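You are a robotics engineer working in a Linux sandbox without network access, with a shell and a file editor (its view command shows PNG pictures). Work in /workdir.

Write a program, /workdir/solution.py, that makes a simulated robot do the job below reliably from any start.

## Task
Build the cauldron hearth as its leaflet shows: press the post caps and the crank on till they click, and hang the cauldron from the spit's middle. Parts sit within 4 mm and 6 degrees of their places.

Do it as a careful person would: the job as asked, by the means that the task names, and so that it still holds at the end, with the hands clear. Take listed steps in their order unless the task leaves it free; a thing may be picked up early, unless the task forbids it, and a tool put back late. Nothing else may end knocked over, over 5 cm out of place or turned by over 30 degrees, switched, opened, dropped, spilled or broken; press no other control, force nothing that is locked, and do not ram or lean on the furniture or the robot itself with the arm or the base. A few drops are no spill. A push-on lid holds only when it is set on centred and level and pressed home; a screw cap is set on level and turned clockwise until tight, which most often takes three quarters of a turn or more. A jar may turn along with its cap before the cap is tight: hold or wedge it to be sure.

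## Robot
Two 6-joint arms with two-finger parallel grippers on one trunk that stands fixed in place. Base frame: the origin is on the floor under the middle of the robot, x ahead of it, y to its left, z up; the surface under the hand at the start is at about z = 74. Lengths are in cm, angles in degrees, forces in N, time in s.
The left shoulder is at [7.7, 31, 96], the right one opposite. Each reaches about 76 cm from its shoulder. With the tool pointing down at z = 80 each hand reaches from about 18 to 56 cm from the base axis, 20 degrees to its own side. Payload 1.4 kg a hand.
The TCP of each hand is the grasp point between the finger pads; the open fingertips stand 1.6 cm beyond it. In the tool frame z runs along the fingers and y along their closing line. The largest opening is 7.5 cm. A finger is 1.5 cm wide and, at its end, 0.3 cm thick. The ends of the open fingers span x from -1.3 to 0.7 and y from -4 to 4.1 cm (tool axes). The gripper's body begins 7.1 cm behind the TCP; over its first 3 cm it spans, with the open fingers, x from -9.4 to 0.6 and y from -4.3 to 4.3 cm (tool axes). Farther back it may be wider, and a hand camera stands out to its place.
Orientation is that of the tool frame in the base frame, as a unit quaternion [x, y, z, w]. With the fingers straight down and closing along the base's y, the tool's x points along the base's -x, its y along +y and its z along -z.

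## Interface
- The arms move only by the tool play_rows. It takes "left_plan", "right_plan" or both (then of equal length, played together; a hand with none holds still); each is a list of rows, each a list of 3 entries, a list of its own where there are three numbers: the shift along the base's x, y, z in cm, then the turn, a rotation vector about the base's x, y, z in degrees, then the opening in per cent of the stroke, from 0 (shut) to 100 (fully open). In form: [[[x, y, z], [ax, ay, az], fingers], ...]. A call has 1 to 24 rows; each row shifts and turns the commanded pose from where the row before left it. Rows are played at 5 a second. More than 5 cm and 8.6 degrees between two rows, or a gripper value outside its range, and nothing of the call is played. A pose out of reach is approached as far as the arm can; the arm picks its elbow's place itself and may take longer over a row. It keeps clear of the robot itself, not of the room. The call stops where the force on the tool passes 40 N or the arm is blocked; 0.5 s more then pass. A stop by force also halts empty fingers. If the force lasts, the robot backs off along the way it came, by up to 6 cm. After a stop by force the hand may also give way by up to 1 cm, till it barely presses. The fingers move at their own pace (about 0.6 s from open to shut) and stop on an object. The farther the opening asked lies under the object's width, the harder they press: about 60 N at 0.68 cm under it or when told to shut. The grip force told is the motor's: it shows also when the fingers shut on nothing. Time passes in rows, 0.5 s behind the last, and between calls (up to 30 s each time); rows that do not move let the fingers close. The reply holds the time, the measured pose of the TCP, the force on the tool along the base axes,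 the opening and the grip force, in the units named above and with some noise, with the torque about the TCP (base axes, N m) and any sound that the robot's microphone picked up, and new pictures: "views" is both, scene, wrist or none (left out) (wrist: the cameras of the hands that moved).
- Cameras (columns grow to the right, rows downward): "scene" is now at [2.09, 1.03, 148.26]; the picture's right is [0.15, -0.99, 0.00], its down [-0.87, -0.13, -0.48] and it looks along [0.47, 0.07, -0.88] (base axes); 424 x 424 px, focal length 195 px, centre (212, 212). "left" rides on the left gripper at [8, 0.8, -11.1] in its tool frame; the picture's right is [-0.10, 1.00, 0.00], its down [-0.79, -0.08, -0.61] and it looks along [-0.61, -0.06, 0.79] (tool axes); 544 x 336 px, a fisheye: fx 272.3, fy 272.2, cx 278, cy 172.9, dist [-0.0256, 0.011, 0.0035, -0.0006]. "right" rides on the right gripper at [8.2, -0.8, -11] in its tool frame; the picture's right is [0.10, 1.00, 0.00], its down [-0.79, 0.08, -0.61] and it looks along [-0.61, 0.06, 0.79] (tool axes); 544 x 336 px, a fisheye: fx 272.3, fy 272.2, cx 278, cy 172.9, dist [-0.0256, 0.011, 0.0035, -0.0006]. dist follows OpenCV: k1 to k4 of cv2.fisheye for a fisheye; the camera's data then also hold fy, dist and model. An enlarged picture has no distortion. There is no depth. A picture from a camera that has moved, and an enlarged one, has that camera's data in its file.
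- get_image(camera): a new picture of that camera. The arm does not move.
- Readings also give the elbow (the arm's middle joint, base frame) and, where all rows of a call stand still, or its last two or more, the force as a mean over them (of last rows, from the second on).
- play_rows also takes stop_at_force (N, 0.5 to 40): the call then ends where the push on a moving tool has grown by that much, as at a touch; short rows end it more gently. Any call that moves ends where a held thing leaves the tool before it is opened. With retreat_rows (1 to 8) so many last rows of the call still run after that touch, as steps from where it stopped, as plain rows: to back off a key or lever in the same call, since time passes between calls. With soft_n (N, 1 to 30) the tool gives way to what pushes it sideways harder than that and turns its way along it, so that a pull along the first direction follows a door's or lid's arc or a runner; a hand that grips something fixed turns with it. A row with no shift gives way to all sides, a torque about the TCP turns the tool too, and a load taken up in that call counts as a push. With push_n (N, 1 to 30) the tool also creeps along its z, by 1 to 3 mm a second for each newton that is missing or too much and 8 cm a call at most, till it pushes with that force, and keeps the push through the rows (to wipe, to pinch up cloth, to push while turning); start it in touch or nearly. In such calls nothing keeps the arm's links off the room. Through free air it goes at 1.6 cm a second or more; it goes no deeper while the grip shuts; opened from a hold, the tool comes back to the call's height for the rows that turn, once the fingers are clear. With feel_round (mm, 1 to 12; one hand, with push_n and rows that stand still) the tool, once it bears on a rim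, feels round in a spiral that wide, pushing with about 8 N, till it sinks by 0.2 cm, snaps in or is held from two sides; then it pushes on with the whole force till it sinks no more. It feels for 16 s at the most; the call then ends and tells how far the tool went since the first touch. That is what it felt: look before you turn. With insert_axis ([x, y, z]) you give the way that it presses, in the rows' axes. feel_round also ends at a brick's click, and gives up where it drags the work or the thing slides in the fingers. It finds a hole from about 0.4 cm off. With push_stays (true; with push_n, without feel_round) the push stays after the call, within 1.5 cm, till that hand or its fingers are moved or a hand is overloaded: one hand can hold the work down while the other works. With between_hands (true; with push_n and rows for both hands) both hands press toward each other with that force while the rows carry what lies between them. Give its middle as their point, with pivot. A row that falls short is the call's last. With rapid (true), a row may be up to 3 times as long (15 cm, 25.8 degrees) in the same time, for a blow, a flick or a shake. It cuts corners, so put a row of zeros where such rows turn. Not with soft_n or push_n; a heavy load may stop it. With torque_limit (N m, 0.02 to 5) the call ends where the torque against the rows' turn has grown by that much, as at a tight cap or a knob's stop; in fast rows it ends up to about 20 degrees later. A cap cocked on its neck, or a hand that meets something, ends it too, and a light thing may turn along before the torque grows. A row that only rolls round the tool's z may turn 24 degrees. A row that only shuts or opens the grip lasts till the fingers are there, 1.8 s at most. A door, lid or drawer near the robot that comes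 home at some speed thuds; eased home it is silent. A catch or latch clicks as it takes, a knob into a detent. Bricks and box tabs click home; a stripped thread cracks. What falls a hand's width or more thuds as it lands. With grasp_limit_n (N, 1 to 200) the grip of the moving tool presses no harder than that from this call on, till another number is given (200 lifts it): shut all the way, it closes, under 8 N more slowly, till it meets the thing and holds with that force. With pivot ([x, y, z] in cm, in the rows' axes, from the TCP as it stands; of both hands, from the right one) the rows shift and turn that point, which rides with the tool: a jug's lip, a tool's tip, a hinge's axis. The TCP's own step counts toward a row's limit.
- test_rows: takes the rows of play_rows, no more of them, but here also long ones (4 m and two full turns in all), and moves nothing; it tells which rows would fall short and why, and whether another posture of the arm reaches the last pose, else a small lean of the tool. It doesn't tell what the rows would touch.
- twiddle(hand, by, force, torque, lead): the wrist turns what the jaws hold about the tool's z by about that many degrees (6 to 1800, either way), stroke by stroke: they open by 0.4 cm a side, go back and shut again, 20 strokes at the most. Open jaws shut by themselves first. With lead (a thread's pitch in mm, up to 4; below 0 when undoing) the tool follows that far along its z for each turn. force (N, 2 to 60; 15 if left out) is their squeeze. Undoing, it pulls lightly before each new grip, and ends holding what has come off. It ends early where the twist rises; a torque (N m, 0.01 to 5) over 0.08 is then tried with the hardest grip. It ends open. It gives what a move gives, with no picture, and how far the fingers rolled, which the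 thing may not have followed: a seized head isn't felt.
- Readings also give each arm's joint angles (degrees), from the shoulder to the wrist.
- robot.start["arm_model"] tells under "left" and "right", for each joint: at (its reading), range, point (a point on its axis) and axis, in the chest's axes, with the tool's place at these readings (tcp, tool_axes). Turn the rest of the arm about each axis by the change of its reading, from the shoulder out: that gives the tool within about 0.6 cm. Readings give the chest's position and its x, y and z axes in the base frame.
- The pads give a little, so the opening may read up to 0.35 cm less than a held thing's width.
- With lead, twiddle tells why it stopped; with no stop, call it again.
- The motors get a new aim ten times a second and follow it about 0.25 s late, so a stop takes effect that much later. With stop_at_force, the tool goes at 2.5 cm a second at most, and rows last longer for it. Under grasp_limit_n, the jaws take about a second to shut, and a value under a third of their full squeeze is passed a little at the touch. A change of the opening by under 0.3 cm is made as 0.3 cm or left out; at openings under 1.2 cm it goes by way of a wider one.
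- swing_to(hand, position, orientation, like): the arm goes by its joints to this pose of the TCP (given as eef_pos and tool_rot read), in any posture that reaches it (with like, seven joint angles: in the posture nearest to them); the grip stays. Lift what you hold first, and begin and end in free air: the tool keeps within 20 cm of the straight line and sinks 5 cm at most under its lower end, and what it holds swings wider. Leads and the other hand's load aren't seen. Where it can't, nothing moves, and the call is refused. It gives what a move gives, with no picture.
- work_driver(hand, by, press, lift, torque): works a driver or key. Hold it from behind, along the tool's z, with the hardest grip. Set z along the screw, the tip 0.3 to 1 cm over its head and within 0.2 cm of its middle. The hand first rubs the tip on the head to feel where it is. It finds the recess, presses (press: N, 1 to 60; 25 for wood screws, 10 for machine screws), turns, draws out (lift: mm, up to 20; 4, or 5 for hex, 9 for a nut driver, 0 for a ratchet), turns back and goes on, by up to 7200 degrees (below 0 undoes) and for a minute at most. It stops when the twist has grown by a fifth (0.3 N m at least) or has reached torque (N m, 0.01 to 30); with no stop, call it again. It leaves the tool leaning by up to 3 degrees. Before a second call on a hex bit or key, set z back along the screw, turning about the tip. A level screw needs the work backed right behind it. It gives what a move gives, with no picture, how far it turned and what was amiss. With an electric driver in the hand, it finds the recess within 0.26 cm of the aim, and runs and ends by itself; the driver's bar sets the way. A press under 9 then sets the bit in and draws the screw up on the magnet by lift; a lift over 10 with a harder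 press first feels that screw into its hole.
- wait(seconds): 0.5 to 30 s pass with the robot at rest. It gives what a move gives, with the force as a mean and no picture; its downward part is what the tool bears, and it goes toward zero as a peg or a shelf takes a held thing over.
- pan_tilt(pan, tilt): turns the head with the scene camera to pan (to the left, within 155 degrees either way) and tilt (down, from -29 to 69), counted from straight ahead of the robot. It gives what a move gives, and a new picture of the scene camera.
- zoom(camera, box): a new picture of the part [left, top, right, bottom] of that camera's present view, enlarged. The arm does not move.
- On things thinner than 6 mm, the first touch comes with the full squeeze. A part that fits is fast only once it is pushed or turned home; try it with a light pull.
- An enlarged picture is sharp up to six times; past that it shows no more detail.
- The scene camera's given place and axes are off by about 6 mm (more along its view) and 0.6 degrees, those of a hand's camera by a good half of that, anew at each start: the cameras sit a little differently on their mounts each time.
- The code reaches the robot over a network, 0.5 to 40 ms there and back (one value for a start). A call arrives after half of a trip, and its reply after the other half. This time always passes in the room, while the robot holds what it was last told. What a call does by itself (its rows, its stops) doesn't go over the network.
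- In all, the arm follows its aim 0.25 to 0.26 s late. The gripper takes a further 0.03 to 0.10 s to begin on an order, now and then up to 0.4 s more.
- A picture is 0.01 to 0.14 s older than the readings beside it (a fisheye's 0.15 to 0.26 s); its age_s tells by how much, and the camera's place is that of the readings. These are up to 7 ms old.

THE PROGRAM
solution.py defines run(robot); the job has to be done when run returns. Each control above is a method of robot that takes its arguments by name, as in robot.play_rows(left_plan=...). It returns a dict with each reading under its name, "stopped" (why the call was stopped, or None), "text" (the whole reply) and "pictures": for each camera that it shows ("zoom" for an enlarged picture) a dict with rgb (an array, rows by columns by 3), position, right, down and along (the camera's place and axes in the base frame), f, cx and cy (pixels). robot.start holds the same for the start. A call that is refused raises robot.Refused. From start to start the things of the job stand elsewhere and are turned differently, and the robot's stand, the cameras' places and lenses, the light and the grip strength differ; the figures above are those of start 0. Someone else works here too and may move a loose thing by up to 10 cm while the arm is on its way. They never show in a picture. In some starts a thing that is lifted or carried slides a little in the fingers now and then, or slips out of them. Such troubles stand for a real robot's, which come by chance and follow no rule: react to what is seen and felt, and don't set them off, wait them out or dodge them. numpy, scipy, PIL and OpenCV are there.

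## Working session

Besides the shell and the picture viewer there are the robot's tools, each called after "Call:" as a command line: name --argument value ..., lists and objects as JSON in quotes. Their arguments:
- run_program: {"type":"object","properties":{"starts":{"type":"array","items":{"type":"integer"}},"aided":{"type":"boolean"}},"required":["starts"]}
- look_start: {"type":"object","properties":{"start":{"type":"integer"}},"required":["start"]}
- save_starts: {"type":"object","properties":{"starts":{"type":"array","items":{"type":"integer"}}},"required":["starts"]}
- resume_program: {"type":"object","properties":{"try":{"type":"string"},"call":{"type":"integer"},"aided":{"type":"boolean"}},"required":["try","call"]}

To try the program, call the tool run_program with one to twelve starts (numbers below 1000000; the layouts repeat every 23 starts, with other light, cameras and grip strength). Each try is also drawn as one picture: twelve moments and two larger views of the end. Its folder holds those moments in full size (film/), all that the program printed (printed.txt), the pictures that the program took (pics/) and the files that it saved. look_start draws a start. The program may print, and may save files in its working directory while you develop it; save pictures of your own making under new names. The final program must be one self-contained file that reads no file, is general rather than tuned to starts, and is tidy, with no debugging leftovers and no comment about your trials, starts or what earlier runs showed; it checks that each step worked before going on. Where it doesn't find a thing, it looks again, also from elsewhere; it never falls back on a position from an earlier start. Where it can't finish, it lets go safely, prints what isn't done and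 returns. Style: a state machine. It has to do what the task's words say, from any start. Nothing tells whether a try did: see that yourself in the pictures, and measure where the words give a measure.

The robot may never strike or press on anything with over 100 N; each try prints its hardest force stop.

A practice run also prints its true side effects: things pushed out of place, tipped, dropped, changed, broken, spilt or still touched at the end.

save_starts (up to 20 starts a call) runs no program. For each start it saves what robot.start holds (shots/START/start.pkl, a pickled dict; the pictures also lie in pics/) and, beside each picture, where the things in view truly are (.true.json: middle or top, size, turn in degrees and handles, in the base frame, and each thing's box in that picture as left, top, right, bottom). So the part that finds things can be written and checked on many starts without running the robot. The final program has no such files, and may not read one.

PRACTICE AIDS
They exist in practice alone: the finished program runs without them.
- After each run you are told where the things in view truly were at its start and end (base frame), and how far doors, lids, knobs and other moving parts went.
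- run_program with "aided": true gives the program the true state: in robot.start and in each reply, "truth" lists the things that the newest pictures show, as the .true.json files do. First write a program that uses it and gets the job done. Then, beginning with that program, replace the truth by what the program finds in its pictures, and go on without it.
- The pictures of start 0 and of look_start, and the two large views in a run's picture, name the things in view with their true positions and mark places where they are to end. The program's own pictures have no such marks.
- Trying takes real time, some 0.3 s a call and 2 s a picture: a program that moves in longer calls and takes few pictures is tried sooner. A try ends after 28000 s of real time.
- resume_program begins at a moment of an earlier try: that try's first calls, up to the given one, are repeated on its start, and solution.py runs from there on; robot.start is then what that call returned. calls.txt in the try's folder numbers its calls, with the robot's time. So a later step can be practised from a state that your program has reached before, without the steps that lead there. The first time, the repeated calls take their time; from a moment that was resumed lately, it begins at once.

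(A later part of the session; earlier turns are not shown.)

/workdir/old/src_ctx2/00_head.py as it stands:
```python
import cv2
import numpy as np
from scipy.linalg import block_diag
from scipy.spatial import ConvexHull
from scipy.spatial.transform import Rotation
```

```bash
cd /workdir && cat src/70_search.py src/35_world.py
```

```text
# ---------------------------------------------------------------- finding the parts

class Finder:
    """Finds the slab and the parts with the head's camera, and makes sure of each with a hand's."""

    def __init__(self, robot, world, arms):
        self.robot, self.world, self.arms = robot, world, arms
        self.head = self.camera = None
        self.surveyed = False

    def overview(self):
        """The table as the head sees it, put together from six enlarged pictures."""
        for arm in self.arms:
            arm.park()
        if self.head is None:
            self.head = self.robot.pan_tilt(pan=0, tilt=58)["pictures"]["scene"]
            self.camera = Frame(camera_pose(self.head))
        x, y, z = carry(inverse(camera_pose(self.head)), (46, 6, SLAB_TOP))
        side = np.shape(self.head["rgb"])[0] // 4
        middle = np.array([self.head["cx"], self.head["cy"]]) + self.head["f"] * np.array([x, y]) / z
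        left, top = (int(v) for v in np.clip(middle - (1.5 * side, side), 0, (side, 2 * side)))
        tiles = [[self.robot.zoom(camera="scene", box=[u, v, u + side, v + side])["pictures"]["zoom"]
                  for u in range(left, left + 3 * side, side)] for v in (top, top + side)]
        picture = dict(tiles[0][0], rgb=np.vstack([np.hstack([tile["rgb"] for tile in row]) for row in tiles]))
        return View("scene", picture, self.camera, [s for arm in self.arms for s in arm.screens(1.0)])

    def survey(self):
        """Find the slab and the leaflet, and have a first guess at each loose part."""
        view = self.overview()
        if not self.world.find_slab(view):
            return False
        self.world.colours(view)
        self.world.find_leaflet(view)
        for part in self.world.parts:
            if not part.found:
                guesses = self.guesses(part, view)
                if guesses and guesses[0][0] > 1.2:
                    part.T, part.found = guesses[0][1], True
        return True

    def guesses(self, part, view):
        """Poses at which one view may show a part, with their worth; the best first."""
        colours, guesses = self.world.colours(view, part), []
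        for spot in self.world.spots(part, colours)[:5]:
            agreement, edge_support = self.world.locate(part, [colours], spot)
            if agreement > 0.1 and edge_support > 0.3:
                guesses.append((agreement + 2 * edge_support, part.T))
                if agreement > 0.5 and edge_support > 0.7:
                    break
        return sorted(guesses, key=lambda g: -g[0])

    def peer(self, point, radius, distance, part, before=()):
        """A view of a point from a free hand, from another side than the views before it."""
        best = (np.inf, None, None)
        for arm in self.arms:
            if not arm.held and not (before and before[0].source != arm.name):
                T, eyes, cost = arm.viewpoints(point, distance + np.array([0, 4, 9, 15]), 2.0, [part])
                rays = unit(eyes - point)
                cost += ((np.degrees(np.arcsin(rays[:, 2])) - 52) / 20) ** 2 + 4 * (rays[:, 2] < 0.45)
                for view in before:
                    cost += 8 * np.maximum(rays @ unit(view.camera.T[:3, 3] - point) - 0.5, 0)
                cost += np.linalg.norm(point[:2] - arm.chain.foot[:2]) / 15
                best = min(best, (cost.min(), arm, T[cost.argmin()]), key=lambda b: b[0])
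        _, arm, T = best
        if arm is None:
            raise Setback("no hand can look there")
        if not arm.other.held:
            arm.other.park()
        arm.travel(T)
        return arm.look(point, radius)

    def inspect(self, part):
        """Look at the place of a part from two sides and settle how it lies; tells whether it is there."""
        spot, guess, views = part.middle, part.T, []
        for _ in range(2):
            views.append(self.peer(spot, part.shape.radius + 2.5, 17 + part.shape.radius, part, views))
        agreement, edge_support = self.world.locate(part, [self.world.colours(v, part) for v in views], spot, [guess])
        part.found = part.sure = edge_support > 0.35 and agreement + 2 * edge_support > 1.2
        return part.found

    def confirm(self, seat, part, slack, arm=None):
        """Whether a part is seen to sit in its seat: by a hand that is there already, or from one side or another."""
        views, radius = [], part.shape.radius + 1.5
        for _ in range(3):
            if arm and not views:
                views.append(arm.look(part.middle, radius))
            else:
                views.append(self.peer(part.middle, radius, 13.5 + radius, part, views))
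                part.doubt = part.doubt + spread(0.1, 1.5)
            arm = next(arm for arm in self.arms if arm.name == views[-1].source)
            if arm.measure(views[-1:], [part] + seat.bases, seat.guesses(part)) and seat.holds(part, slack):
                return True
        return False

    def sweep(self):
        """Views of the whole table from the hands, beginning with what the head can't see."""
        points = carry(self.world.slab.T, [(x, y, BOARD_Z) for x in (12, -1, -14) for y in range(-40, 41, 16)])
        around = points[:, None] + circle(4, 1.0, 8)
        unseen = self.overview().hidden(around.reshape(-1, 3), self.world.things()).reshape(len(points), -1).sum(1)
        for point in points[np.argsort(-unseen, kind="stable")]:
            views = []
            for _ in range(2):
                views.append(self.peer(point, 12, 27, None, views))
                yield views[-1]

    def find(self, part):
        """Make sure of a part's pose, wherever it has got to; tells whether that worked."""
        if part.found and self.inspect(part):
            return True
        tried = []
        for view in chain([self.overview()], self.sweep()):
            for worth, part.T in self.guesses(part, view)[:3]:
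                if worth > 1.1 and all(np.linalg.norm(part.middle - p) > 1.5 for p in tried):
                    tried.append(part.middle)
                    part.found = True
                    if self.inspect(part):
                        return True
        return False


# ---------------------------------------------------------------- what stands on the table

SLAB_TOP, RELIEF_CELL = 77.1, 0.1
KEY_HEIGHTS = {"brew": 2.3, "black": 0.0}
LEAFLET_SIZE, LEAFLET_LEAN = (42.0, 30.5), 27.0


def varied(worth, ways, n):
    """The n best, counting against each the better ones that lie the same way up."""
    order = np.argsort(-worth)
    way = ways[order]
    rank = np.array([(way[:i] == w).sum() for i, w in enumerate(way)])
    return order[np.argsort(0.02 * rank - worth[order])[:n]]


def relief(blocks):
    """A map of heights round the slab, with some upright blocks on the table."""
    steps = np.arange(-36 + RELIEF_CELL / 2, 36, RELIEF_CELL)
    heights = np.full((len(steps), len(steps)), TABLE_Z)
    for block in blocks:
        low, high = block.points.min(0), block.points.max(0)
        inside = np.ix_(*[(steps > low[k]) & (steps < high[k]) for k in (0, 1)])
        heights[inside] = np.maximum(heights[inside], high[2])
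    return heights


class Part(Frame):
    """A part of the kit; its parent is the slab, or the hand that holds it."""

    def __init__(self, kind, parent, local=None):
        super().__init__(pose() if local is None else local, parent, kind.shape, 0.05)
        self.kind, self.seat = kind, None
        self.found = self.sure = local is not None
        self.doubt = spread((0.3, 0.3, 0.05), (0.5, 0.5 if kind.name == "post" else 4, 3))

    @property
    def middle(self):
        return carry(self.T, self.shape.centre)


class World:
    """The slab, the things fixed around it and the parts."""

    def __init__(self, kinds):
        self.kinds, self.rng, self.tones = kinds, np.random.default_rng(0), {}
        self.clicked = False
        self.slab = slab = Frame(shift(45, 0, SLAB_TOP), shape=slab_shape())
        self.holders = [Frame(pose(), slab, shape, 0.1) for shape in holder_shapes()]
        self.relief = relief([box(*BOARD_EDGES, (TABLE_Z, BOARD_Z), "board"), slab.shape.solids[0]]
                             + [holder.shape.solids[0] for holder in self.holders])
        width, height = LEAFLET_SIZE
        self.leaflet = Frame(pose(turn(EY, LEAFLET_LEAN), (16, 0, TABLE_Z)), slab,
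                             Shape([box((0, 0.4), (-width / 2, width / 2), (0, height), "paper")]), 0.3)
        racked = [("post", np.eye(3), (7.8, 30, BOARD_Z)), ("post", turn(EZ, 90), (7.8, 24.2, BOARD_Z)),
                  ("spit", turn(EY, 90), (-3, -30, -0.6)), ("crank", ALONG_Y, (-2.5, -19, -1.4)),
                  ("big gear", ALONG_Y, (7, -23.9, 0.3)), ("little gear", ALONG_Y, (7, -18.4, -0.45))]
        racked += [("log", turn(EZ, 12 * k) @ ALONG_Y, (-13.8, 9.5 * k, -1.5)) for k in (1, 0, -1)]
        self.parts = [Part(kinds[name], slab, pose(R, p)) for name, R, p in racked]
        self.parts += [Part(kinds[name], slab)
                       for name in ("cauldron", "pumpkin", "toadstool", "cap", "cap", "flame", "ring")]

    def things(self, but=None):
        """All that may hide something or be in the way, the robot aside."""
        return [self.slab, self.leaflet] + self.holders + [p for p in self.parts if p.found and p is not but]

    def headroom(self):
        """How high the parts may stand whose places aren't known."""
        return max([p.kind.height for p in self.parts if not p.found], default=0.0)

    def level(self, points):
        """Height of the table, the board, the slab or a holder under these points."""
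        cells = (carry(inverse(self.slab.T), points)[..., :2] / RELIEF_CELL + len(self.relief) / 2).astype(int)
        cells = np.clip(cells, 0, len(self.relief) - 1)
        return SLAB_TOP + self.relief[cells[..., 0], cells[..., 1]]

    def on_table(self, points):
        x, y, _ = np.moveaxis(carry(inverse(self.slab.T), points), -1, 0)
        behind = carry(inverse(self.leaflet.T), points)
        screened = (behind[..., 0] > -0.5) & (np.abs(behind[..., 1]) < LEAFLET_SIZE[0] / 2 + 3)
        return (x > TABLE_FRONT - 0.5) & (x < 30) & (np.abs(y) < 56) & ~screened

    def balance(self, view, usual):
        """The tone that the board has in this view, judged from all the bare ground in it."""
        pixels = np.stack(np.meshgrid(*[np.linspace(8, n - 8, 22) for n in view.size]), -1).reshape(-1, 2)
        pixels = pixels[view.rays(pixels)[:, 2] < -0.15]
        tones = []
        for colour, z in (("slab", 0), ("board", BOARD_Z), ("table", TABLE_Z)) if len(pixels) else ():
            points = view.at_height(pixels, SLAB_TOP + z + 0.1)
            x, y, _ = carry(inverse(self.slab.T), points).T
            use = (np.abs(self.level(points) - SLAB_TOP - z) < 0.1) & self.on_table(points)
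            use &= (colour != "table") | (np.abs(y) > 33) | (x > 15)
            use[use] = ~view.hidden(points[use], self.things())
            if use.any():
                tones += list(view.sample(pixels[use]) - PALETTE[colour][0])
        tones = np.reshape(tones, (-1, 3))
        if usual is not None:
            tones = tones[np.abs(tones - usual)[:, 1:].max(1) < 0.15]
        if len(tones) < 25:
            return usual
        return np.float32([np.percentile(tones[:, 0], 65), *np.median(tones[:, 1:], axis=0)])

    def colours(self, view, part=None):
        if view.balance is None:
            view.balance = self.balance(view, self.tones.get(view.source))
            self.tones.setdefault(view.source, view.balance)
        return Colours(view, self.things(part)[1:], self.slab)

    def find_slab(self, view):
        """Lay the slab on the dark grey oblong that its edges and joints fit best."""
        steps = np.arange(-80, 81) / 2
        grid = np.stack(np.meshgrid(steps, steps, [0.0], indexing="ij"), -1)[:, :, 0]
        guesses, given = [], view.camera.T
        for yaw in range(-30, 31, 6):
            points = carry(pose(turn(EZ, yaw), (45, 0, SLAB_TOP)), grid)
            warmth = view.sample(view.project(points)).sum(2)
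            contrast = cv2.blur(warmth, (61, 43)) - cv2.blur(warmth, (49, 31))
            contrast[np.hypot(grid[..., 0], grid[..., 1]) > 25] = -9
            best = np.unravel_index(contrast.argmax(), contrast.shape)
            guesses.append((-contrast[best], yaw, points[best]))
        for _, yaw, point in sorted(guesses, key=lambda g: g[0])[:5]:
            self.slab.T, view.camera.T = pose(turn(EZ, yaw), point), given
            free = [Free(self.slab, spread((2, 2, 0.001), (0.001, 0.001, 5))), Free(view.camera, spread(0.6, 0.2))]
            for reach in (27, 9):
                edges = [Edges(view, self.slab, [])]
                take_shift(edges, best_shift(edges, reach), free[0])
            if fit([(view, self.slab)], free, [], (10, 8, 6, 4, 3, 2), 700)[0].support() > 0.6:
                return True
        return False

    def find_leaflet(self, view):
        """Stand the leaflet where pale paper meets the table along its foot and its lower sides."""
        half = LEAFLET_SIZE[0] / 2
        border = [(0, y, 0, 0, -1) for y in np.linspace(1 - half, half - 1, 14)]
        border = np.array(border + [(0, k * half, z, k, 0) for k in (1, -1) for z in np.arange(1, 8)])
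        outward = np.c_[np.zeros(len(border)), border[:, 3:]]
        places = np.stack(np.meshgrid(np.arange(13, 30, 0.5), np.arange(-16, 16, 0.5), [TABLE_Z]), -1).reshape(-1, 3)
        strange = np.minimum(np.linalg.norm((view.tone - view.balance - np.float32(PALETTE["slab"][0]))[..., 1:], axis=2), 0.3)
        best = (-np.inf, None)
        for yaw in range(-24, 25, 2):
            R = turn(EZ, yaw) @ turn(EY, LEAFLET_LEAN)
            outside, inside = [view.sample(view.project(carry(self.slab.T, places[:, None] + (border[:, :3] + k * outward) @ R.T)),
                                           strange).sum(1) for k in (0.5, -0.5)]
            i = (outside - inside).argmax()
            best = max(best, (outside[i] - inside[i], pose(R, places[i])), key=lambda b: b[0])
        self.leaflet.local = best[1]

    def drop(self, kind, R, p):
        """The same poses, lowered or raised till they rest on the ground, and how odd each would be."""
        points = kind.skin.points[::2] @ R.transpose(0, 2, 1) + p[:, None]
        level = self.level(points)
        slant = np.arccos(np.minimum((R[:, 2] @ kind.ups.T).max(1), 1))
        oddness = np.minimum(slant / 0.3, 1) * np.where(np.ptp(level, axis=1) > 0, 0.02, 0.12)
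        oddness += 0.06 * (R[:, 2] @ kind.rests[0] < 0.8) * kind.stands
        return p + np.outer((level - points[..., 2]).max(1), EZ), oddness

    def search(self, part, maps, spot, reach=0.8):
        """The few poses of a part about a spot that best agree with the colours in some views."""
        kind, rng = part.kind, self.rng
        centre = kind.shape.centre

        def rate(R, middle, lift, blur):
            p, oddness = self.drop(kind, R, middle - R @ centre)
            p = p + np.outer(lift, EZ)
            worth = sum(m.score(kind.skin, R, p, blur)[0] for m in maps) / len(maps) / kind.skin.area
            return worth - oddness - 0.15 * lift, p

        R = [turn(EZ, rng.uniform(0, 360)) @ turn_onto(kind.rests[i % len(kind.rests) * (i % 3 > 0)], EZ)
             for i in range(500)]
        R = np.concatenate([R, Rotation.random(400, rng).as_matrix()])
        middle, lift = spot + rng.normal(0, reach / 2, (len(R), 3)), np.zeros(len(R))
        worth, p = rate(R, middle, lift, 0.4)
        for keep, size, blur in ((48, 1.0, 0.3), (32, 0.7, 0.3), (24, 0.5, 0.15), (16, 0.3, 0.1), (12, 0.2, 0.0),
                                 (12, 0.1, 0.0), (12, 0.05, 0.0)):
            best = np.repeat(varied(worth, kind.way_up(R), keep), 30)
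            noise = rng.normal(0, size, (len(best), 7)) * (np.arange(len(best)) % 30 > 0)[:, None]
            noise[:, 3:5] *= rng.random((len(best), 1)) < 0.5
            R = Rotation.from_rotvec(noise[:, 3:6] * 0.6 / max(1, kind.shape.radius / 4)).as_matrix() @ R[best]
            middle = middle[best] + noise[:, :3] * 0.7
            lift = np.maximum(lift[best] + 0.6 * noise[:, 6] * (len(maps) > 1), 0)
            worth, p = rate(R, middle, lift, blur)
            best = worth.reshape(-1, 30).argmax(1) + 30 * np.arange(keep)
            R, middle, lift, worth, p = R[best], middle[best], lift[best], worth[best], p[best]
        poses = []
        for i in np.argsort(-worth):
            T = pose(R[i], p[i])
            if worth[i] > 0.1 and worth[i] > worth.max() - 0.15 and all(kind.apart(T, U) > 0.3 for U in poses):
                poses.append(T)
        return poses[:6]

    def leanings(self, kind, T, maps):
        """Poses about T, tilted this way and that, which agree with the colours in some views."""
        R = Rotation.from_rotvec(self.rng.normal(0, 0.25, (600, 3))).as_matrix() @ T[:3, :3]
        middles = carry(T, kind.shape.centre) + self.rng.normal(0, 0.25, (len(R), 3))
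        p = self.drop(kind, R, middles - R @ kind.shape.centre)[0]
        return pose(R, p)[np.argsort(-sum(m.score(kind.skin, R, p)[0] for m in maps))[:50]]

    def overturnings(self, part, T, views):
        """The few ways to point a round part's axis, about its bulk at T, that bring its edges near those in some views."""
        skin = part.kind.skin
        bulk = skin.points[skin.colours == part.kind.keys[0]].mean(0)
        R = np.array([turn_onto(EZ, axis) for axis in directions(500)])
        poses, worth = pose(R, carry(T, bulk) - R @ bulk), []
        for part.T in poses:
            edges = [Edges(view, part, [], 70) for view in views]
            for e in filter(len, edges):
                e.measure(12)
            worth.append(support(edges, 0.1))
        return poses[np.argsort(worth)[-8:]]

    def locate(self, part, maps, spot, guesses=(), reach=0.8):
        """Set a part to its likeliest pose about a spot; returns its colour agreement and edge support."""
        views, others = [m.view for m in maps], self.things(part)
        hands = [Free(view.camera.parent, view.doubt) for view in views[1:]]

        def settle(T):
            part.T = T
            free = Free(part, spread((0.3, 0.3, 0.1 * len(maps)), 6))
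            edges = fit([(v, part) for v in views], [free] + hands, others, (12, 8, 5, 3)[-2 - len(maps):], 200)
            R, p = part.T[None, :3, :3], part.T[None, :3, 3]
            area, whole = np.sum([m.score(part.kind.skin, R, p) for m in maps], axis=0).ravel()
            backing = support(edges) * min(1, 1.5 * sum(map(len, edges)) / (sum(e.own for e in edges) + 1))
            worth = area / len(maps) / part.kind.skin.area + 0.5 * len(maps) * backing - self.drop(part.kind, R, p)[1][0]
            result = worth, area / whole, backing, part.T, free.covariance + spread(0.2, 2)
            for hand in hands:
                hand.reset()
            return result

        fits = [(-9, 0.0, 0.0, part.T, part.doubt)] + [settle(T) for T in [*guesses, *self.search(part, maps, spot, reach)]]
        _, _, backing, T, _ = max(fits, key=lambda f: f[0])
        if hands and backing > 0.2:
            fits += [settle(U) for U in [T @ pose(turn(EZ, a)) for a in part.kind.phases] + part.kind.reversed(T)]
            if part.kind.round and backing < 0.7:
                fits += [settle(U) for U in self.overturnings(part, T, views)]
            for leaning in self.leanings(part.kind, T, maps):
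                _, _, backing, best, _ = max(fits, key=lambda f: f[0])
                if backing < 0.62:
                    fits += [settle(leaning), settle(nudge(best, self.rng.normal(0, 0.08, 6)))]
        _, agreement, backing, part.T, part.doubt = max(fits, key=lambda f: f[0])
        rivals = [p for p in self.parts if p.found and p is not part and (p.kind is part.kind or not p.seat)]
        vacant = all(np.linalg.norm(p.middle - part.middle) > 1.2 for p in rivals)
        return agreement, backing * (vacant and self.on_table(part.middle))

    def spots(self, part, colours):
        """Places in a view where a part may lie, the likeliest first."""
        kind = part.kind
        spots = [s for key in kind.keys for s in colours.spots(key, SLAB_TOP + KEY_HEIGHTS.get(key, -1.1), kind.skin.area)]
        return [point for _, point in sorted(spots, key=lambda s: -s[0]) if self.on_table(point)]
```

```bash
cd /workdir && cat src/00_head.py src/30_kit.py src/65_seats.py
```

```text
from contextlib import suppress
from functools import cached_property
from itertools import chain

import cv2
import numpy as np
from scipy.linalg import block_diag
from scipy.sparse.csgraph import dijkstra
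from scipy.spatial import ConvexHull, cKDTree
from scipy.spatial.transform import Rotation

# ---------------------------------------------------------------- the kit

# Heights below the slab's top, and the lower edge of the forks above it.
BOARD_Z, TABLE_Z, HOLE_DEPTH, RECESS_DEPTH = -2.2, -3.1, 1.6, 0.6
POST_LENGTH, FORK_DEPTH, CAP_DEPTH = 16.2, 2.0, 0.92
SPIT_HEIGHT, HOOK_HEIGHT = 13.0, 9.2
RECESS, TOADSTOOL_HOLE, PUMPKIN_HOLE = (2.8, 0.0), (-4.8, -3.0), (-4.4, -9.0)
SOCKETS, WOODPILE = ((2.8, 7.5), (2.8, -7.5)), (-4.4, 6.55)
BOARD_EDGES, TABLE_FRONT = ((-18, 12), (-33, 33)), -23.3
ALONG_Y = turn(EX, -90)
# How far along the pads a part may be held, and the drawback of each.
PADS = ((0.4, 0.0), (0.9, 0.4), (1.25, 2.0))


def slab_shape():
    marks = mark(circle(1.88, 0, 12, RECESS))
    for hole in (TOADSTOOL_HOLE, PUMPKIN_HOLE):
        marks += mark(circle(0.54, 0, 12, hole))
    for socket in SOCKETS:
        marks += mark(rectangle(2.06, 1.26, 0, socket))
    holes = [(RECESS, 2.1), (TOADSTOOL_HOLE, 0.8), (PUMPKIN_HOLE, 0.8)] + [(s, 1.4) for s in SOCKETS]
    joints = [((x, y, 0), (x, y + 1, 0)) for x in (4.44, 2.22, 0, -2.22, -6.58) for y in np.arange(-11.5, 11)]
    rows = (7.5, 6.6, 4.4, 2.2, 0, -2.2, -4.4, -6.6, -7.5)
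    for i, (far, near) in enumerate(zip(rows, rows[1:])):
        joints += [((far - 0.2, y, 0), (near + 0.2, y, 0)) for y in np.arange(-9 - 1.5 * (i % 2), 11, 3)]
    for joint in joints:
        if all(np.hypot(p[0] - x, p[1] - y) > r for p in joint for (x, y), r in holes):
            marks += mark(joint, kind=JOINT, closed=False)
    pins = [rod((x, y, 0), (x, y, 2.4), 0.2, "black", 8) for x in (-2.78, -6.02) for y in (8.25, 4.85)]
    return Shape([box((-7.5, 7.5), (-12, 12), (BOARD_Z, 0), "slab")] + pins, marks)


def holder_shapes():
    """The stands and cradles on the board, and the brackets round the slab."""
    blocks = [(7.8, 30, 3.2, 2.4, 1.5), (7.8, 24.2, 2.4, 3.2, 1.5), (7, -18.4, 4.7, 1.9, 1.0),
              (7, -23.9, 6.2, 1.9, 1.0), (-13.3, -17.5, 2.1, 2.1, 1.2), (-12.8, -24, 2.1, 2.1, 1.2),
              (0.4, -30, 1.0, 2.0, 1.7), (-6.6, -30, 1.0, 2.0, 1.7)]
    blocks += [(7 * i, 11.5 * j, 2.4, 2.4, 1.0) for i in (1, -1) for j in (1, -1)]
    return [Shape([prism(rectangle(a, b, 0, (x, y)), (BOARD_Z, BOARD_Z + h), "holder")]) for x, y, a, b, h in blocks]


def bevelled(x, y, z, bevel, colour, centre=(0, 0)):
    """A block whose upper edges are chamfered."""
    layers = [(x, y, z[0]), (x, y, z[1] - bevel), (x - 2 * bevel, y - 2 * bevel, z[1])]
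    return Solid(np.vstack([rectangle(*layer, centre) for layer in layers]), colour)


def flame_shape():
    return Shape([lathe([(1.7, 0), (1.785, 0.085), (1.785, 1.83), (1.635, 1.98)], "white", n=32),
                  lathe([(0.28, 1.98), (0.47, 2.53), (0.28, 3.3), (0, 3.8)], "orange", n=12)])


def ring_shape():
    profile = [(0.63, 0), (1, 0.44), (1, 1.08), (0.6, 1.36)]
    stone = np.vstack([circle(r, z, 12) for r, z in profile]) * (0.5, 0.62, 1) + (2.42, 0, 0)
    base = band([(r, z) for r in (1.92, 2.58) for z in (0, 0.67)], "grey")
    return Shape([Solid(stone @ R.T, "grey") for R in spins(30)] + base)


def log_shape():
    return Shape([lathe([(0.6, -2.7), (0.7, -2.6), (0.7, 2.6), (0.6, 2.7)], "bark")])


def toadstool_shape():
    return Shape([lathe([(0.5, 0), (0.5, 3.55)], "white"),
                  lathe([(1.36, 3.55), (1.36, 3.94), (1.07, 4.55), (0.51, 4.91), (0, 4.96)], "red")])


def pumpkin_shape():
    profile = [(0, 1.75), (1.23, 1.75), (1.41, 1.93), (1.695, 2.43), (1.685, 3.28), (1.335, 3.86), (0.92, 3.95), (0, 3.95)]
    swell = np.array([[0.9], [0.97], [1], [0.97], [0.9]])
    lobe = np.vstack([circle(r, 0, 32)[:5] * swell + z * EZ for r, z in profile])
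    return Shape([lathe([(0.5, 0), (0.5, 1.75)], "holder"), lathe([(0.21, 3.95), (0.21, 4.69)], "black", n=8)]
                 + [Solid(lobe @ R.T, "orange") for R in spins(45)])


def post_shape():
    fork = (POST_LENGTH - FORK_DEPTH, POST_LENGTH)
    prongs = [bevelled(0.55, 1.2, fork, 0.13, "wood", (x, 0)) for x in (0.725, -0.725)]
    return Shape([box((-1, 1), (-0.6, 0.6), (0, fork[0]), "wood")] + prongs)


def cap_shape():
    return Shape([bevelled(2.8, 2.0, (0, 1.34), 0.19, "brass"), ball(0.44, 0.44, (0, 0, 1.8), "brass")])


def spit_shape():
    """z runs from the middle toward the knob."""
    collars = [(6.42, 0.62, 0.36, 0.25), (-6.42, 0.62, 0.36, 0.25), (0.7, 0.68, 0.31, 0.11),
               (-0.7, 0.68, 0.31, 0.11), (-8.55, 0.62, 0.27, 0.13)]
    solids = [lathe([(0.28, -11.6), (0.4, -11.45), (0.4, 8.8)], "steel", n=16),
              lathe([(0.4, 8.8), (0.8, 9.12), (0.8, 10.31), (0.5, 10.62)], "steel")]
    return Shape(solids + [lathe([(0.4, z - foot), (r, z - top), (r, z + top), (0.4, z + foot)], "steel", n=16)
                           for z, r, foot, top in collars])


def gear_shape(tip, teeth, colour):
    """The hub and the toothed rim; the spokes are left out."""
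    faces, root, window = (-0.395, 0.395), tip - 0.25, tip - 0.74
    tooth = [(root - 0.03, -0.18), (root - 0.03, 0.18), (tip, -0.075), (tip, 0.075)]
    solids = band([(r, z) for r in (window, root) for z in faces], colour, teeth)
    solids += [lathe([(0.75, z) for z in faces], colour, n=20)]
    solids += [prism(tooth, faces, colour, pose(turn(EZ, 360 * (i + 0.5) / teeth))) for i in range(teeth)]
    return Shape(solids, [m for z in faces for m in mark(circle(0.44, z, 16), np.sign(z) * EZ)])


def crank_shape():
    """z leaves the socket's mouth, x runs along the arm."""
    handle = [(0.58, -4.0), (0.79, -3.8), (0.79, -1.73), (0.62, -1.58)]
    return Shape([lathe([(0.8, -1.58), (0.8, 0)], "black"), box((0, 2.92), (-0.47, 0.47), (-1.58, -1.1), "black"),
                  lathe(handle, "red", shift(2.82, 0, 0))], mark(circle(0.42, 0, 16)))


def cauldron_shape():
    """The bail spans y, the hook opens toward x."""
    belly = [(1.77, 0), (2.3, 0.5), (2.73, 1.27), (2.82, 2.1), (2.65, 3.01), (2.19, 3.93)]
    rim = [(2.05, 3.93), (2.19, 3.93), (2.49, 4.26), (2.49, 4.49), (2.05, 4.49)]
    half = [(2.6, 4.19), (2.26, 5.49), (1.31, 6.45), (0, 6.8)]
    hook = [(0, 6.8), (-0.71, 7.88), (-0.73, 9.06), (-0.55, 9.57), (-0.11, 9.82), (0.38, 9.72), (0.65, 9.35), (0.88, 8.71)]
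    lines = [[(0, side * y, z) for y, z in half] for side in (1, -1)] + [[(x, 0, z) for x, z in hook]]
    wires = [rod(a, b, 0.2, "black", 8) for line in lines for a, b in zip(line, line[1:])]
    return Shape([lathe(belly, "black"), lathe([(2.05, 3.93), (2.05, 4.16)], "brew")] + band(rim, "black") + wires,
                 mark(circle(2.02, 4.17)))


def spins(step, axis=EZ):
    return [turn(axis, a) for a in np.arange(0, 360, step)]


class Kind:
    """One sort of part.

    keys are the colours to look for; twins are the turns that leave it looking the same; rests are the
    directions that point up when it lies still; pinches are (point, closing line, width, drawback);
    phases are the turns about z that only its finer features tell apart."""

    def __init__(self, name, shape, keys, twins, rests, pinches, phases=()):
        self.name, self.shape, self.keys, self.phases = name, shape, keys.split(), phases
        self.twins = np.array(twins)
        self.round = len(twins) > 2
        self.rests = unit(rests)
        self.ups = np.concatenate([self.rests @ R.T for R in self.twins])
        self.stands = self.rests[0, 2] > 0.9 and self.twins[:, 2, 2].min() > 0
        self.skin = Skin(shape)
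        self.height = np.ptp(shape.points @ self.rests.T, axis=0).max()
        self.pinches = pinches

    @cached_property
    def grips(self):
        return self.grips_at(self.pinches)

    def grips_at(self, pinches):
        rolls = pose(np.array(spins(10, EY)))
        grips = [(pose(turn_onto(EY, line), point) @ roll @ shift(0, 0, -pad), width, drawback + shallow)
                 for point, line, width, drawback in pinches for pad, shallow in PADS for roll in rolls]
        return Grips(self, *map(np.array, zip(*grips))).workable()

    def spun(self, T):
        """Pose T, and for a round part the turns of it that its finer features may call for."""
        return [T @ pose(turn(EZ, a)) for a in (0, *self.phases)[:None if self.round else 1]]

    def reversed(self, T):
        """For a long part, pose T turned end for end, which only its ends tell apart."""
        return [T @ pose(turn(EX, 180), 2 * self.shape.centre)] if self.shape.radius > 7 else []

    def way_up(self, R):
        """Which of the rests each of these turns is nearest to."""
        return (R[:, 2] @ self.ups.T).argmax(1) % len(self.rests)

    def nearest(self, T, like):
        """The twin of pose T that is turned most like another pose."""
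        R = T[:3, :3] @ self.twins
        R = R[(R * like[:3, :3]).sum((1, 2)).argmax()]
        return pose(turn_onto(like[:3, 2], R[:, 2]) @ like[:3, :3] if self.round else R, T[:3, 3])

    def apart(self, A, B):
        """How far (cm) two poses differ, once twins are allowed for."""
        marks = self.shape.centre + self.shape.radius / 2 * np.vstack([np.eye(3), -np.eye(3)])
        return float(np.linalg.norm(carry(self.nearest(B, A), marks) - carry(A, marks), axis=1).max())


def make_kinds():
    whirl, half_turns, alone = spins(15), spins(180), [np.eye(3)]
    both_ways = whirl + [turn(EX, 180) @ R for R in whirl]
    sides = [EX, -EX, EY, -EY]

    def across(z, width, drawback=0.0, lines=(EY,), x=0.0):
        return [((x, 0, z), line, width, drawback) for line in lines]

    def gear(name, tip, teeth, colour):
        width = 2 * tip - 0.16
        return Kind(name, gear_shape(tip, teeth, colour), colour, both_ways, [EZ, EY],
                    across(0, width) + across(0.4, width, 0.5), np.arange(1, 4) * 90 / teeth)

    all_round = [R @ EY for R in spins(30)]
    kinds = [
        Kind("flame", flame_shape(), "white", whirl, [EZ, EX, (1, 0, -0.97)],
             across(1.2, 3.55) + across(1.5, 3.55, 0.5) + across(2.95, 0.9, 4)),
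        Kind("ring", ring_shape(), "grey", whirl, [EZ, -EZ],
             across(0.7, 5.75) + across(0.95, 5.75, 0.5) + across(0.75, 1.0, 4, [EX], 2.43), (8, 15, 22)),
        Kind("log", log_shape(), "bark", both_ways, [EX], across(0, 5.4, 0, [EZ]) + across(0, 1.4)),
        Kind("toadstool", toadstool_shape(), "red", whirl, [EZ, (1, 0, 0.24)],
             across(3.72, 2.72) + across(2.6, 1.0, 1.5)),
        Kind("pumpkin", pumpkin_shape(), "orange", whirl, [EZ, (1, 0, 0.5), EX, (1, 0, -0.6), (1, 0, -1.35)],
             across(2.95, 3.35) + across(0.7, 1.0, 2), (11, 22, 34)),
        Kind("post", post_shape(), "wood", half_turns, sides,
             [p for z in np.arange(4, 14.1, 2) for p in across(z, 1.2, z / 3 - 1) + across(z, 2.0, z / 3 - 1, [EX])]),
        Kind("spit", spit_shape(), "steel", whirl, [(1, 0, -0.01)],
             [p for z in (-3.6, -2.2, 2.2, 3.6) for p in across(z, 0.8, abs(z - 1.5) / 4)]),
        Kind("cap", cap_shape(), "brass", half_turns,
             [EZ] + sides + [(0, 1, -0.68), (0, -1, -0.68), (1, 0, -1.05), (-1, 0, -1.05)],
             across(0.7, 2.8, 0, [EX]) + across(0.7, 2.0) + across(1.0, 2.0, 0.5) + across(1.0, 2.8, 0.5, [EX])
             + across(1.85, 0.86, 6, all_round[:6])),
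        gear("big gear", 2.595, 28, "brass"),
        gear("little gear", 1.795, 20, "copper"),
        Kind("crank", crank_shape(), "red", alone, [EY, -EY, (0.7, 0, 1), (0.4, 0, -1)],
             across(-0.55, 1.6, 0, all_round) + across(-2.8, 1.6, 1, all_round, 2.82)),
        Kind("cauldron", cauldron_shape(), "brew black", alone,
             [EZ, (1, 0, -0.3), (-1, 0, -0.3), (0, 1, -0.36), (0, -1, -0.36)],
             across(2.1, 5.62, 0, all_round) + across(4.35, 4.96, 1, all_round)
             + [p for x, z in ((-0.66, 9.32), (-0.55, 9.57), (-0.33, 9.7)) for p in across(z, 0.38, 0, (EY, -EY), x)],
             range(20, 360, 20))]
    return {kind.name: kind for kind in kinds}


# ---------------------------------------------------------------- where the parts belong

FIRM_PUSH, HARDEST_PUSH = 17, 28


class Seat:
    """A part's place in the model.

    The part comes in along way (in its own axes). Its tip meets the opening when it has depth left to go;
    it is carried there from stand_off short of its place and pushed in with push newtons. turns are the
    angles about its own z at which it may be put on, each with its drawback. lows are the sides that may
    lead when it has to enter leaning. The seat yields by give before it resists. play is how far the part can
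    shift (cm) and turn (degrees) in its place."""

    def __init__(self, kind, base, local, depth, stand_off, way=-EZ, tip=(0, 0, 0), push=3.0, clicks=False,
                 turns=((0, 0.0),), lows=(), give=0.0, play=((0.1, 0.1, 0.03), (0.5, 0.5, 1))):
        self.kind, self.base, self.local, self.part = kind, base, local, None
        self.turns, self.turn, self.lows = turns, 0, np.reshape(lows, (-1, 3))
        self.depth, self.stand_off, self.push, self.clicks = depth, stand_off, push, clicks
        self.entry = depth - min(0.45, 0.55 * depth)
        self.local_way, self.tip = np.array(way, float), np.array(tip, float)
        self.give, self.play, self.clicked = give, play, False
        self.setbacks = self.presses = self.swings = 0

    @property
    def bases(self):
        """The parts that it rests on."""
        return [self.base.part] if isinstance(self.base, Seat) else []

    @property
    def T(self):
        if not isinstance(self.base, Seat):
            return self.base.T @ self.local
        nominal = self.base.T
        return (self.base.kind.nearest(self.base.part.T, nominal) if self.base.part else nominal) @ self.turned()

    def turned(self):
        return self.local @ pose(turn(EZ, self.turn))

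    @property
    def way(self):
        return self.T[:3, :3] @ self.local_way

    def short(self, distance):
        return shift(-distance * self.way) @ self.T

    def course(self):
        """The part's poses from its place outward."""
        return [self.short(d) for d in (0, self.depth, self.stand_off)]

    def watch(self):
        T = self.course()[-2]
        return carry(T, self.tip), self.way, T

    def miss(self, part):
        """How far (cm) a part's tip lies short of its place and beside it, and by how many degrees it is turned."""
        T = self.kind.nearest(part.T, self.T)
        off = carry(self.T, self.tip) - carry(T, self.tip)
        return off @ self.way, np.linalg.norm(np.cross(off, self.way)), gap(T, self.T)[1]

    def has_entered(self, part):
        short, beside, _ = self.miss(part)
        return short < self.entry and beside < 0.35 and abs(part.T[:3, 2] @ self.T[:3, 2]) > 0.98

    def holds(self, part, slack=0.3):
        short, beside, turned = self.miss(part)
        return np.hypot(max(short, 0), beside) < slack and turned < 17 * slack

    def guesses(self, part):
        """The poses that a part may have come to once it was let go here."""
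        return [part.T, self.kind.nearest(self.T, part.T), *self.kind.reversed(part.T)]

    def rest(self, part):
        """Keep the estimate of a seated part within the play that it has there."""
        T, (cm, degrees) = self.kind.nearest(self.T, part.T), self.play
        axes, limit = self.T[:3, :3], np.array([cm, np.radians(degrees)])
        part.T = nudge(T, (np.clip(twist(part.T, T).reshape(2, 3) @ axes, -limit, limit) @ axes.T).ravel())
        part.doubt = spread(np.minimum(cm, 0.3), np.minimum(degrees, 5), part.parent.T[:3, :3].T @ axes)

    def costs(self, grips, space):
        """For each grip the least that speaks against it here, and the turn and the twin that go with that."""
        costs = []
        for self.turn, drawback in self.turns:
            costs.append(grips.costs(space, self.course(), LEAVE_SLACK, self.watch()) + drawback)
            if self.clicks:
                q = space.arm.calibration.posture(self.T @ grips.poses)
                strain = np.nan_to_num(FIRM_PUSH / space.arm.chain.strength(q, self.T[:3, 3], self.way))
                costs[-1] += 30 * np.maximum(strain - 0.7, 0) ** 2
        best = np.hstack(costs).argmin(1)
        return np.hstack(costs).min(1), np.array(self.turns)[best // costs[0].shape[1], 0], best % costs[0].shape[1]


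class LogSeat(Seat):
    """A log may roll between the pins; the second goes beside the first, the third on both."""

    def __init__(self, kind, slab, below):
        z, depth = (1.91, 0.5) if len(below) == 2 else (0.7, 1.9)
        super().__init__(kind, slab, pose(ALONG_Y, (*WOODPILE, z)), depth, 5.5 - z, way=EY, push=1.0,
                         play=((1.5, 0.05, 1.0), (1, 20, 1)))
        self.below = below

    @property
    def bases(self):
        return [seat.part for seat in self.below]

    @property
    def T(self):
        across = [log.local[0, 3] - WOODPILE[0] for log in self.bases if log]
        x = (0.71, -0.71 * np.sign(sum(across) + 1e-9), sum(across) / 2)[len(self.below)]
        return self.base.T @ shift(x, 0, 0) @ self.local

    def guesses(self, part):
        return super().guesses(part) if self.below else [self.base.T @ shift(x, 0, 0) @ self.local for x in (0.7, 0, -0.7)]

    def holds(self, part, slack=0.3):
        x, y, z = np.abs(part.local[:3, 3] - carry(inverse(self.base.T), self.T[:3, 3]))
        roll, skew = (0.1, 0) if self.below else (1.4, 15)
        return x < slack + roll and y < 0.75 * slack and z < slack and self.miss(part)[2] < 17 * slack + skew


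class SpitSeat(Seat):
    """The spit lies in the forks as the posts happen to lean."""

    def __init__(self, kind, slab, posts):
        super().__init__(kind, slab, pose(ALONG_Y, (RECESS[0], 0, SPIT_HEIGHT)), 1.4, 4.0, way=EY,
                         play=((0.05, 0.03, 0.3), (0.2, 0.4, 1)))
        self.posts = posts

    @property
    def bases(self):
        return [seat.part for seat in self.posts]

    @property
    def T(self):
        nominal = self.base.T @ self.local
        if not all(self.bases):
            return nominal
        left, right = (carry(post.T, (0, 0, SPIT_HEIGHT + HOLE_DEPTH)) for post in self.bases)
        return pose(turn_onto(nominal[:3, 2], left - right) @ nominal[:3, :3], (left + right) / 2)


class CrankSeat(Seat):
    """The right hand puts the crank on, turned as it suits, while the left holds the spit by its knob."""

    def costs(self, grips, space):
        cost, turns, twins = super().costs(grips, space)
        return cost + (np.inf if space.arm.side > 0 else 0), turns, twins

    def guesses(self, part):
        return [part.T @ pose(R) for R in spins(15)]

    def holds(self, part, slack=0.3):
        """Whether it is on, whichever way it points."""
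        short, beside, _ = self.miss(part)
        return np.hypot(max(short, 0), beside) < slack and angle(part.T[:3, 2], self.way) < 17 * slack

    def arc(self, part, share):
        """The crank's poses while it is turned for a share of the way till it hangs down."""
        R = self.T[:3, :3].T @ part.T[:3, :3]
        degrees = np.degrees(np.arctan2(R[1, 0], R[0, 0]))
        return [self.T @ pose(turn(EZ, degrees * (1 - k))) for k in np.linspace(0, share, 7)]


class HookSeat(Seat):
    """The cauldron, held by its hook, is let down beside the spit and drawn up to it."""

    # From the seat outward: the x and z of the spit's axis in the cauldron's frame.
    COURSE = ((-0.2, 8.25), (0.3, 7.95), (0.9, 7.6), (2.2, 7.6), (4.4, 7.6), (4.4, 4.5), (4.4, -2.0))

    @property
    def T(self):
        """Halfway between the spit's middle and the hearth's, as the spit has play along its axis."""
        T = super().T
        return T @ shift(0, carry(inverse(T), self.base.T[:3, 3])[1] / 2, 0)

    def course(self):
        return [self.T @ shift(-x, 0, HOOK_HEIGHT - z) for x, z in self.COURSE]

    def watch(self):
        return carry(self.T, self.tip), self.way, self.course()[2]


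def make_seats(world):
    """The seats in the order of the leaflet's steps."""
    kinds, slab = world.kinds, world.slab

    def on_slab(name, place, z, depth, stand_off, R=np.eye(3), **more):
        return Seat(kinds[name], slab, pose(R, (*place, z)), depth, stand_off, **more)

    def on_spit(sort, name, z, depth, **more):
        return sort(kinds[name], spit, pose(turn(EZ, 90), (0, 0, z)), depth, depth + 2.5, way=EZ, **more)

    logs = []
    for _ in range(3):
        logs.append(LogSeat(kinds["log"], slab, logs[:]))
    corners, rim = rectangle(0.54, 0.72, 0), circle(0.3, 0, 8)
    posts = [on_slab("post", socket, -HOLE_DEPTH, HOLE_DEPTH, 5.0, lows=corners,
                     play=((0.03, 0.03, 0.02), (0.3, 0.2, 1))) for socket in SOCKETS]
    spit = SpitSeat(kinds["spit"], slab, posts)
    gear = dict(tip=(0, 0, 0.39), push=1.5, give=0.9, play=((0.04, 0.04, 0.3), (2, 2, 1)))
    hook = inverse(pose(ALONG_Y)) @ pose(turn(EZ, 180), (0, 0, -HOOK_HEIGHT))
    return [on_slab("flame", RECESS, -RECESS_DEPTH, RECESS_DEPTH, 4.5),
            on_slab("ring", RECESS, 0, 2.0 - RECESS_DEPTH, 5.5),
            *logs,
            on_slab("toadstool", TOADSTOOL_HOLE, -HOLE_DEPTH, HOLE_DEPTH, 4.5, lows=rim),
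            on_slab("pumpkin", PUMPKIN_HOLE, -HOLE_DEPTH, HOLE_DEPTH, 4.5, lows=rim),
            *posts, spit,
            *[Seat(kinds["cap"], post, shift(0, 0, POST_LENGTH - CAP_DEPTH), CAP_DEPTH, 3.5, clicks=True)
              for post in posts],
            on_spit(Seat, "big gear", -9.23, 2.76, **gear),
            on_spit(Seat, "little gear", -10.03, 1.96, **gear),
            on_spit(CrankSeat, "crank", -10.45, 1.15, push=2.5, clicks=True, play=((0.03, 0.03, 0.1), (0.5, 0.5, 5)),
                    turns=[(a, abs(a) / 45) for a in (0, 45, -45, 90, -90, 135, -135)]),
            HookSeat(kinds["cauldron"], spit, hook, 1.0, 4.0, tip=(0, 0, HOOK_HEIGHT), turns=((0, 0.0), (180, 40.0)))]
```

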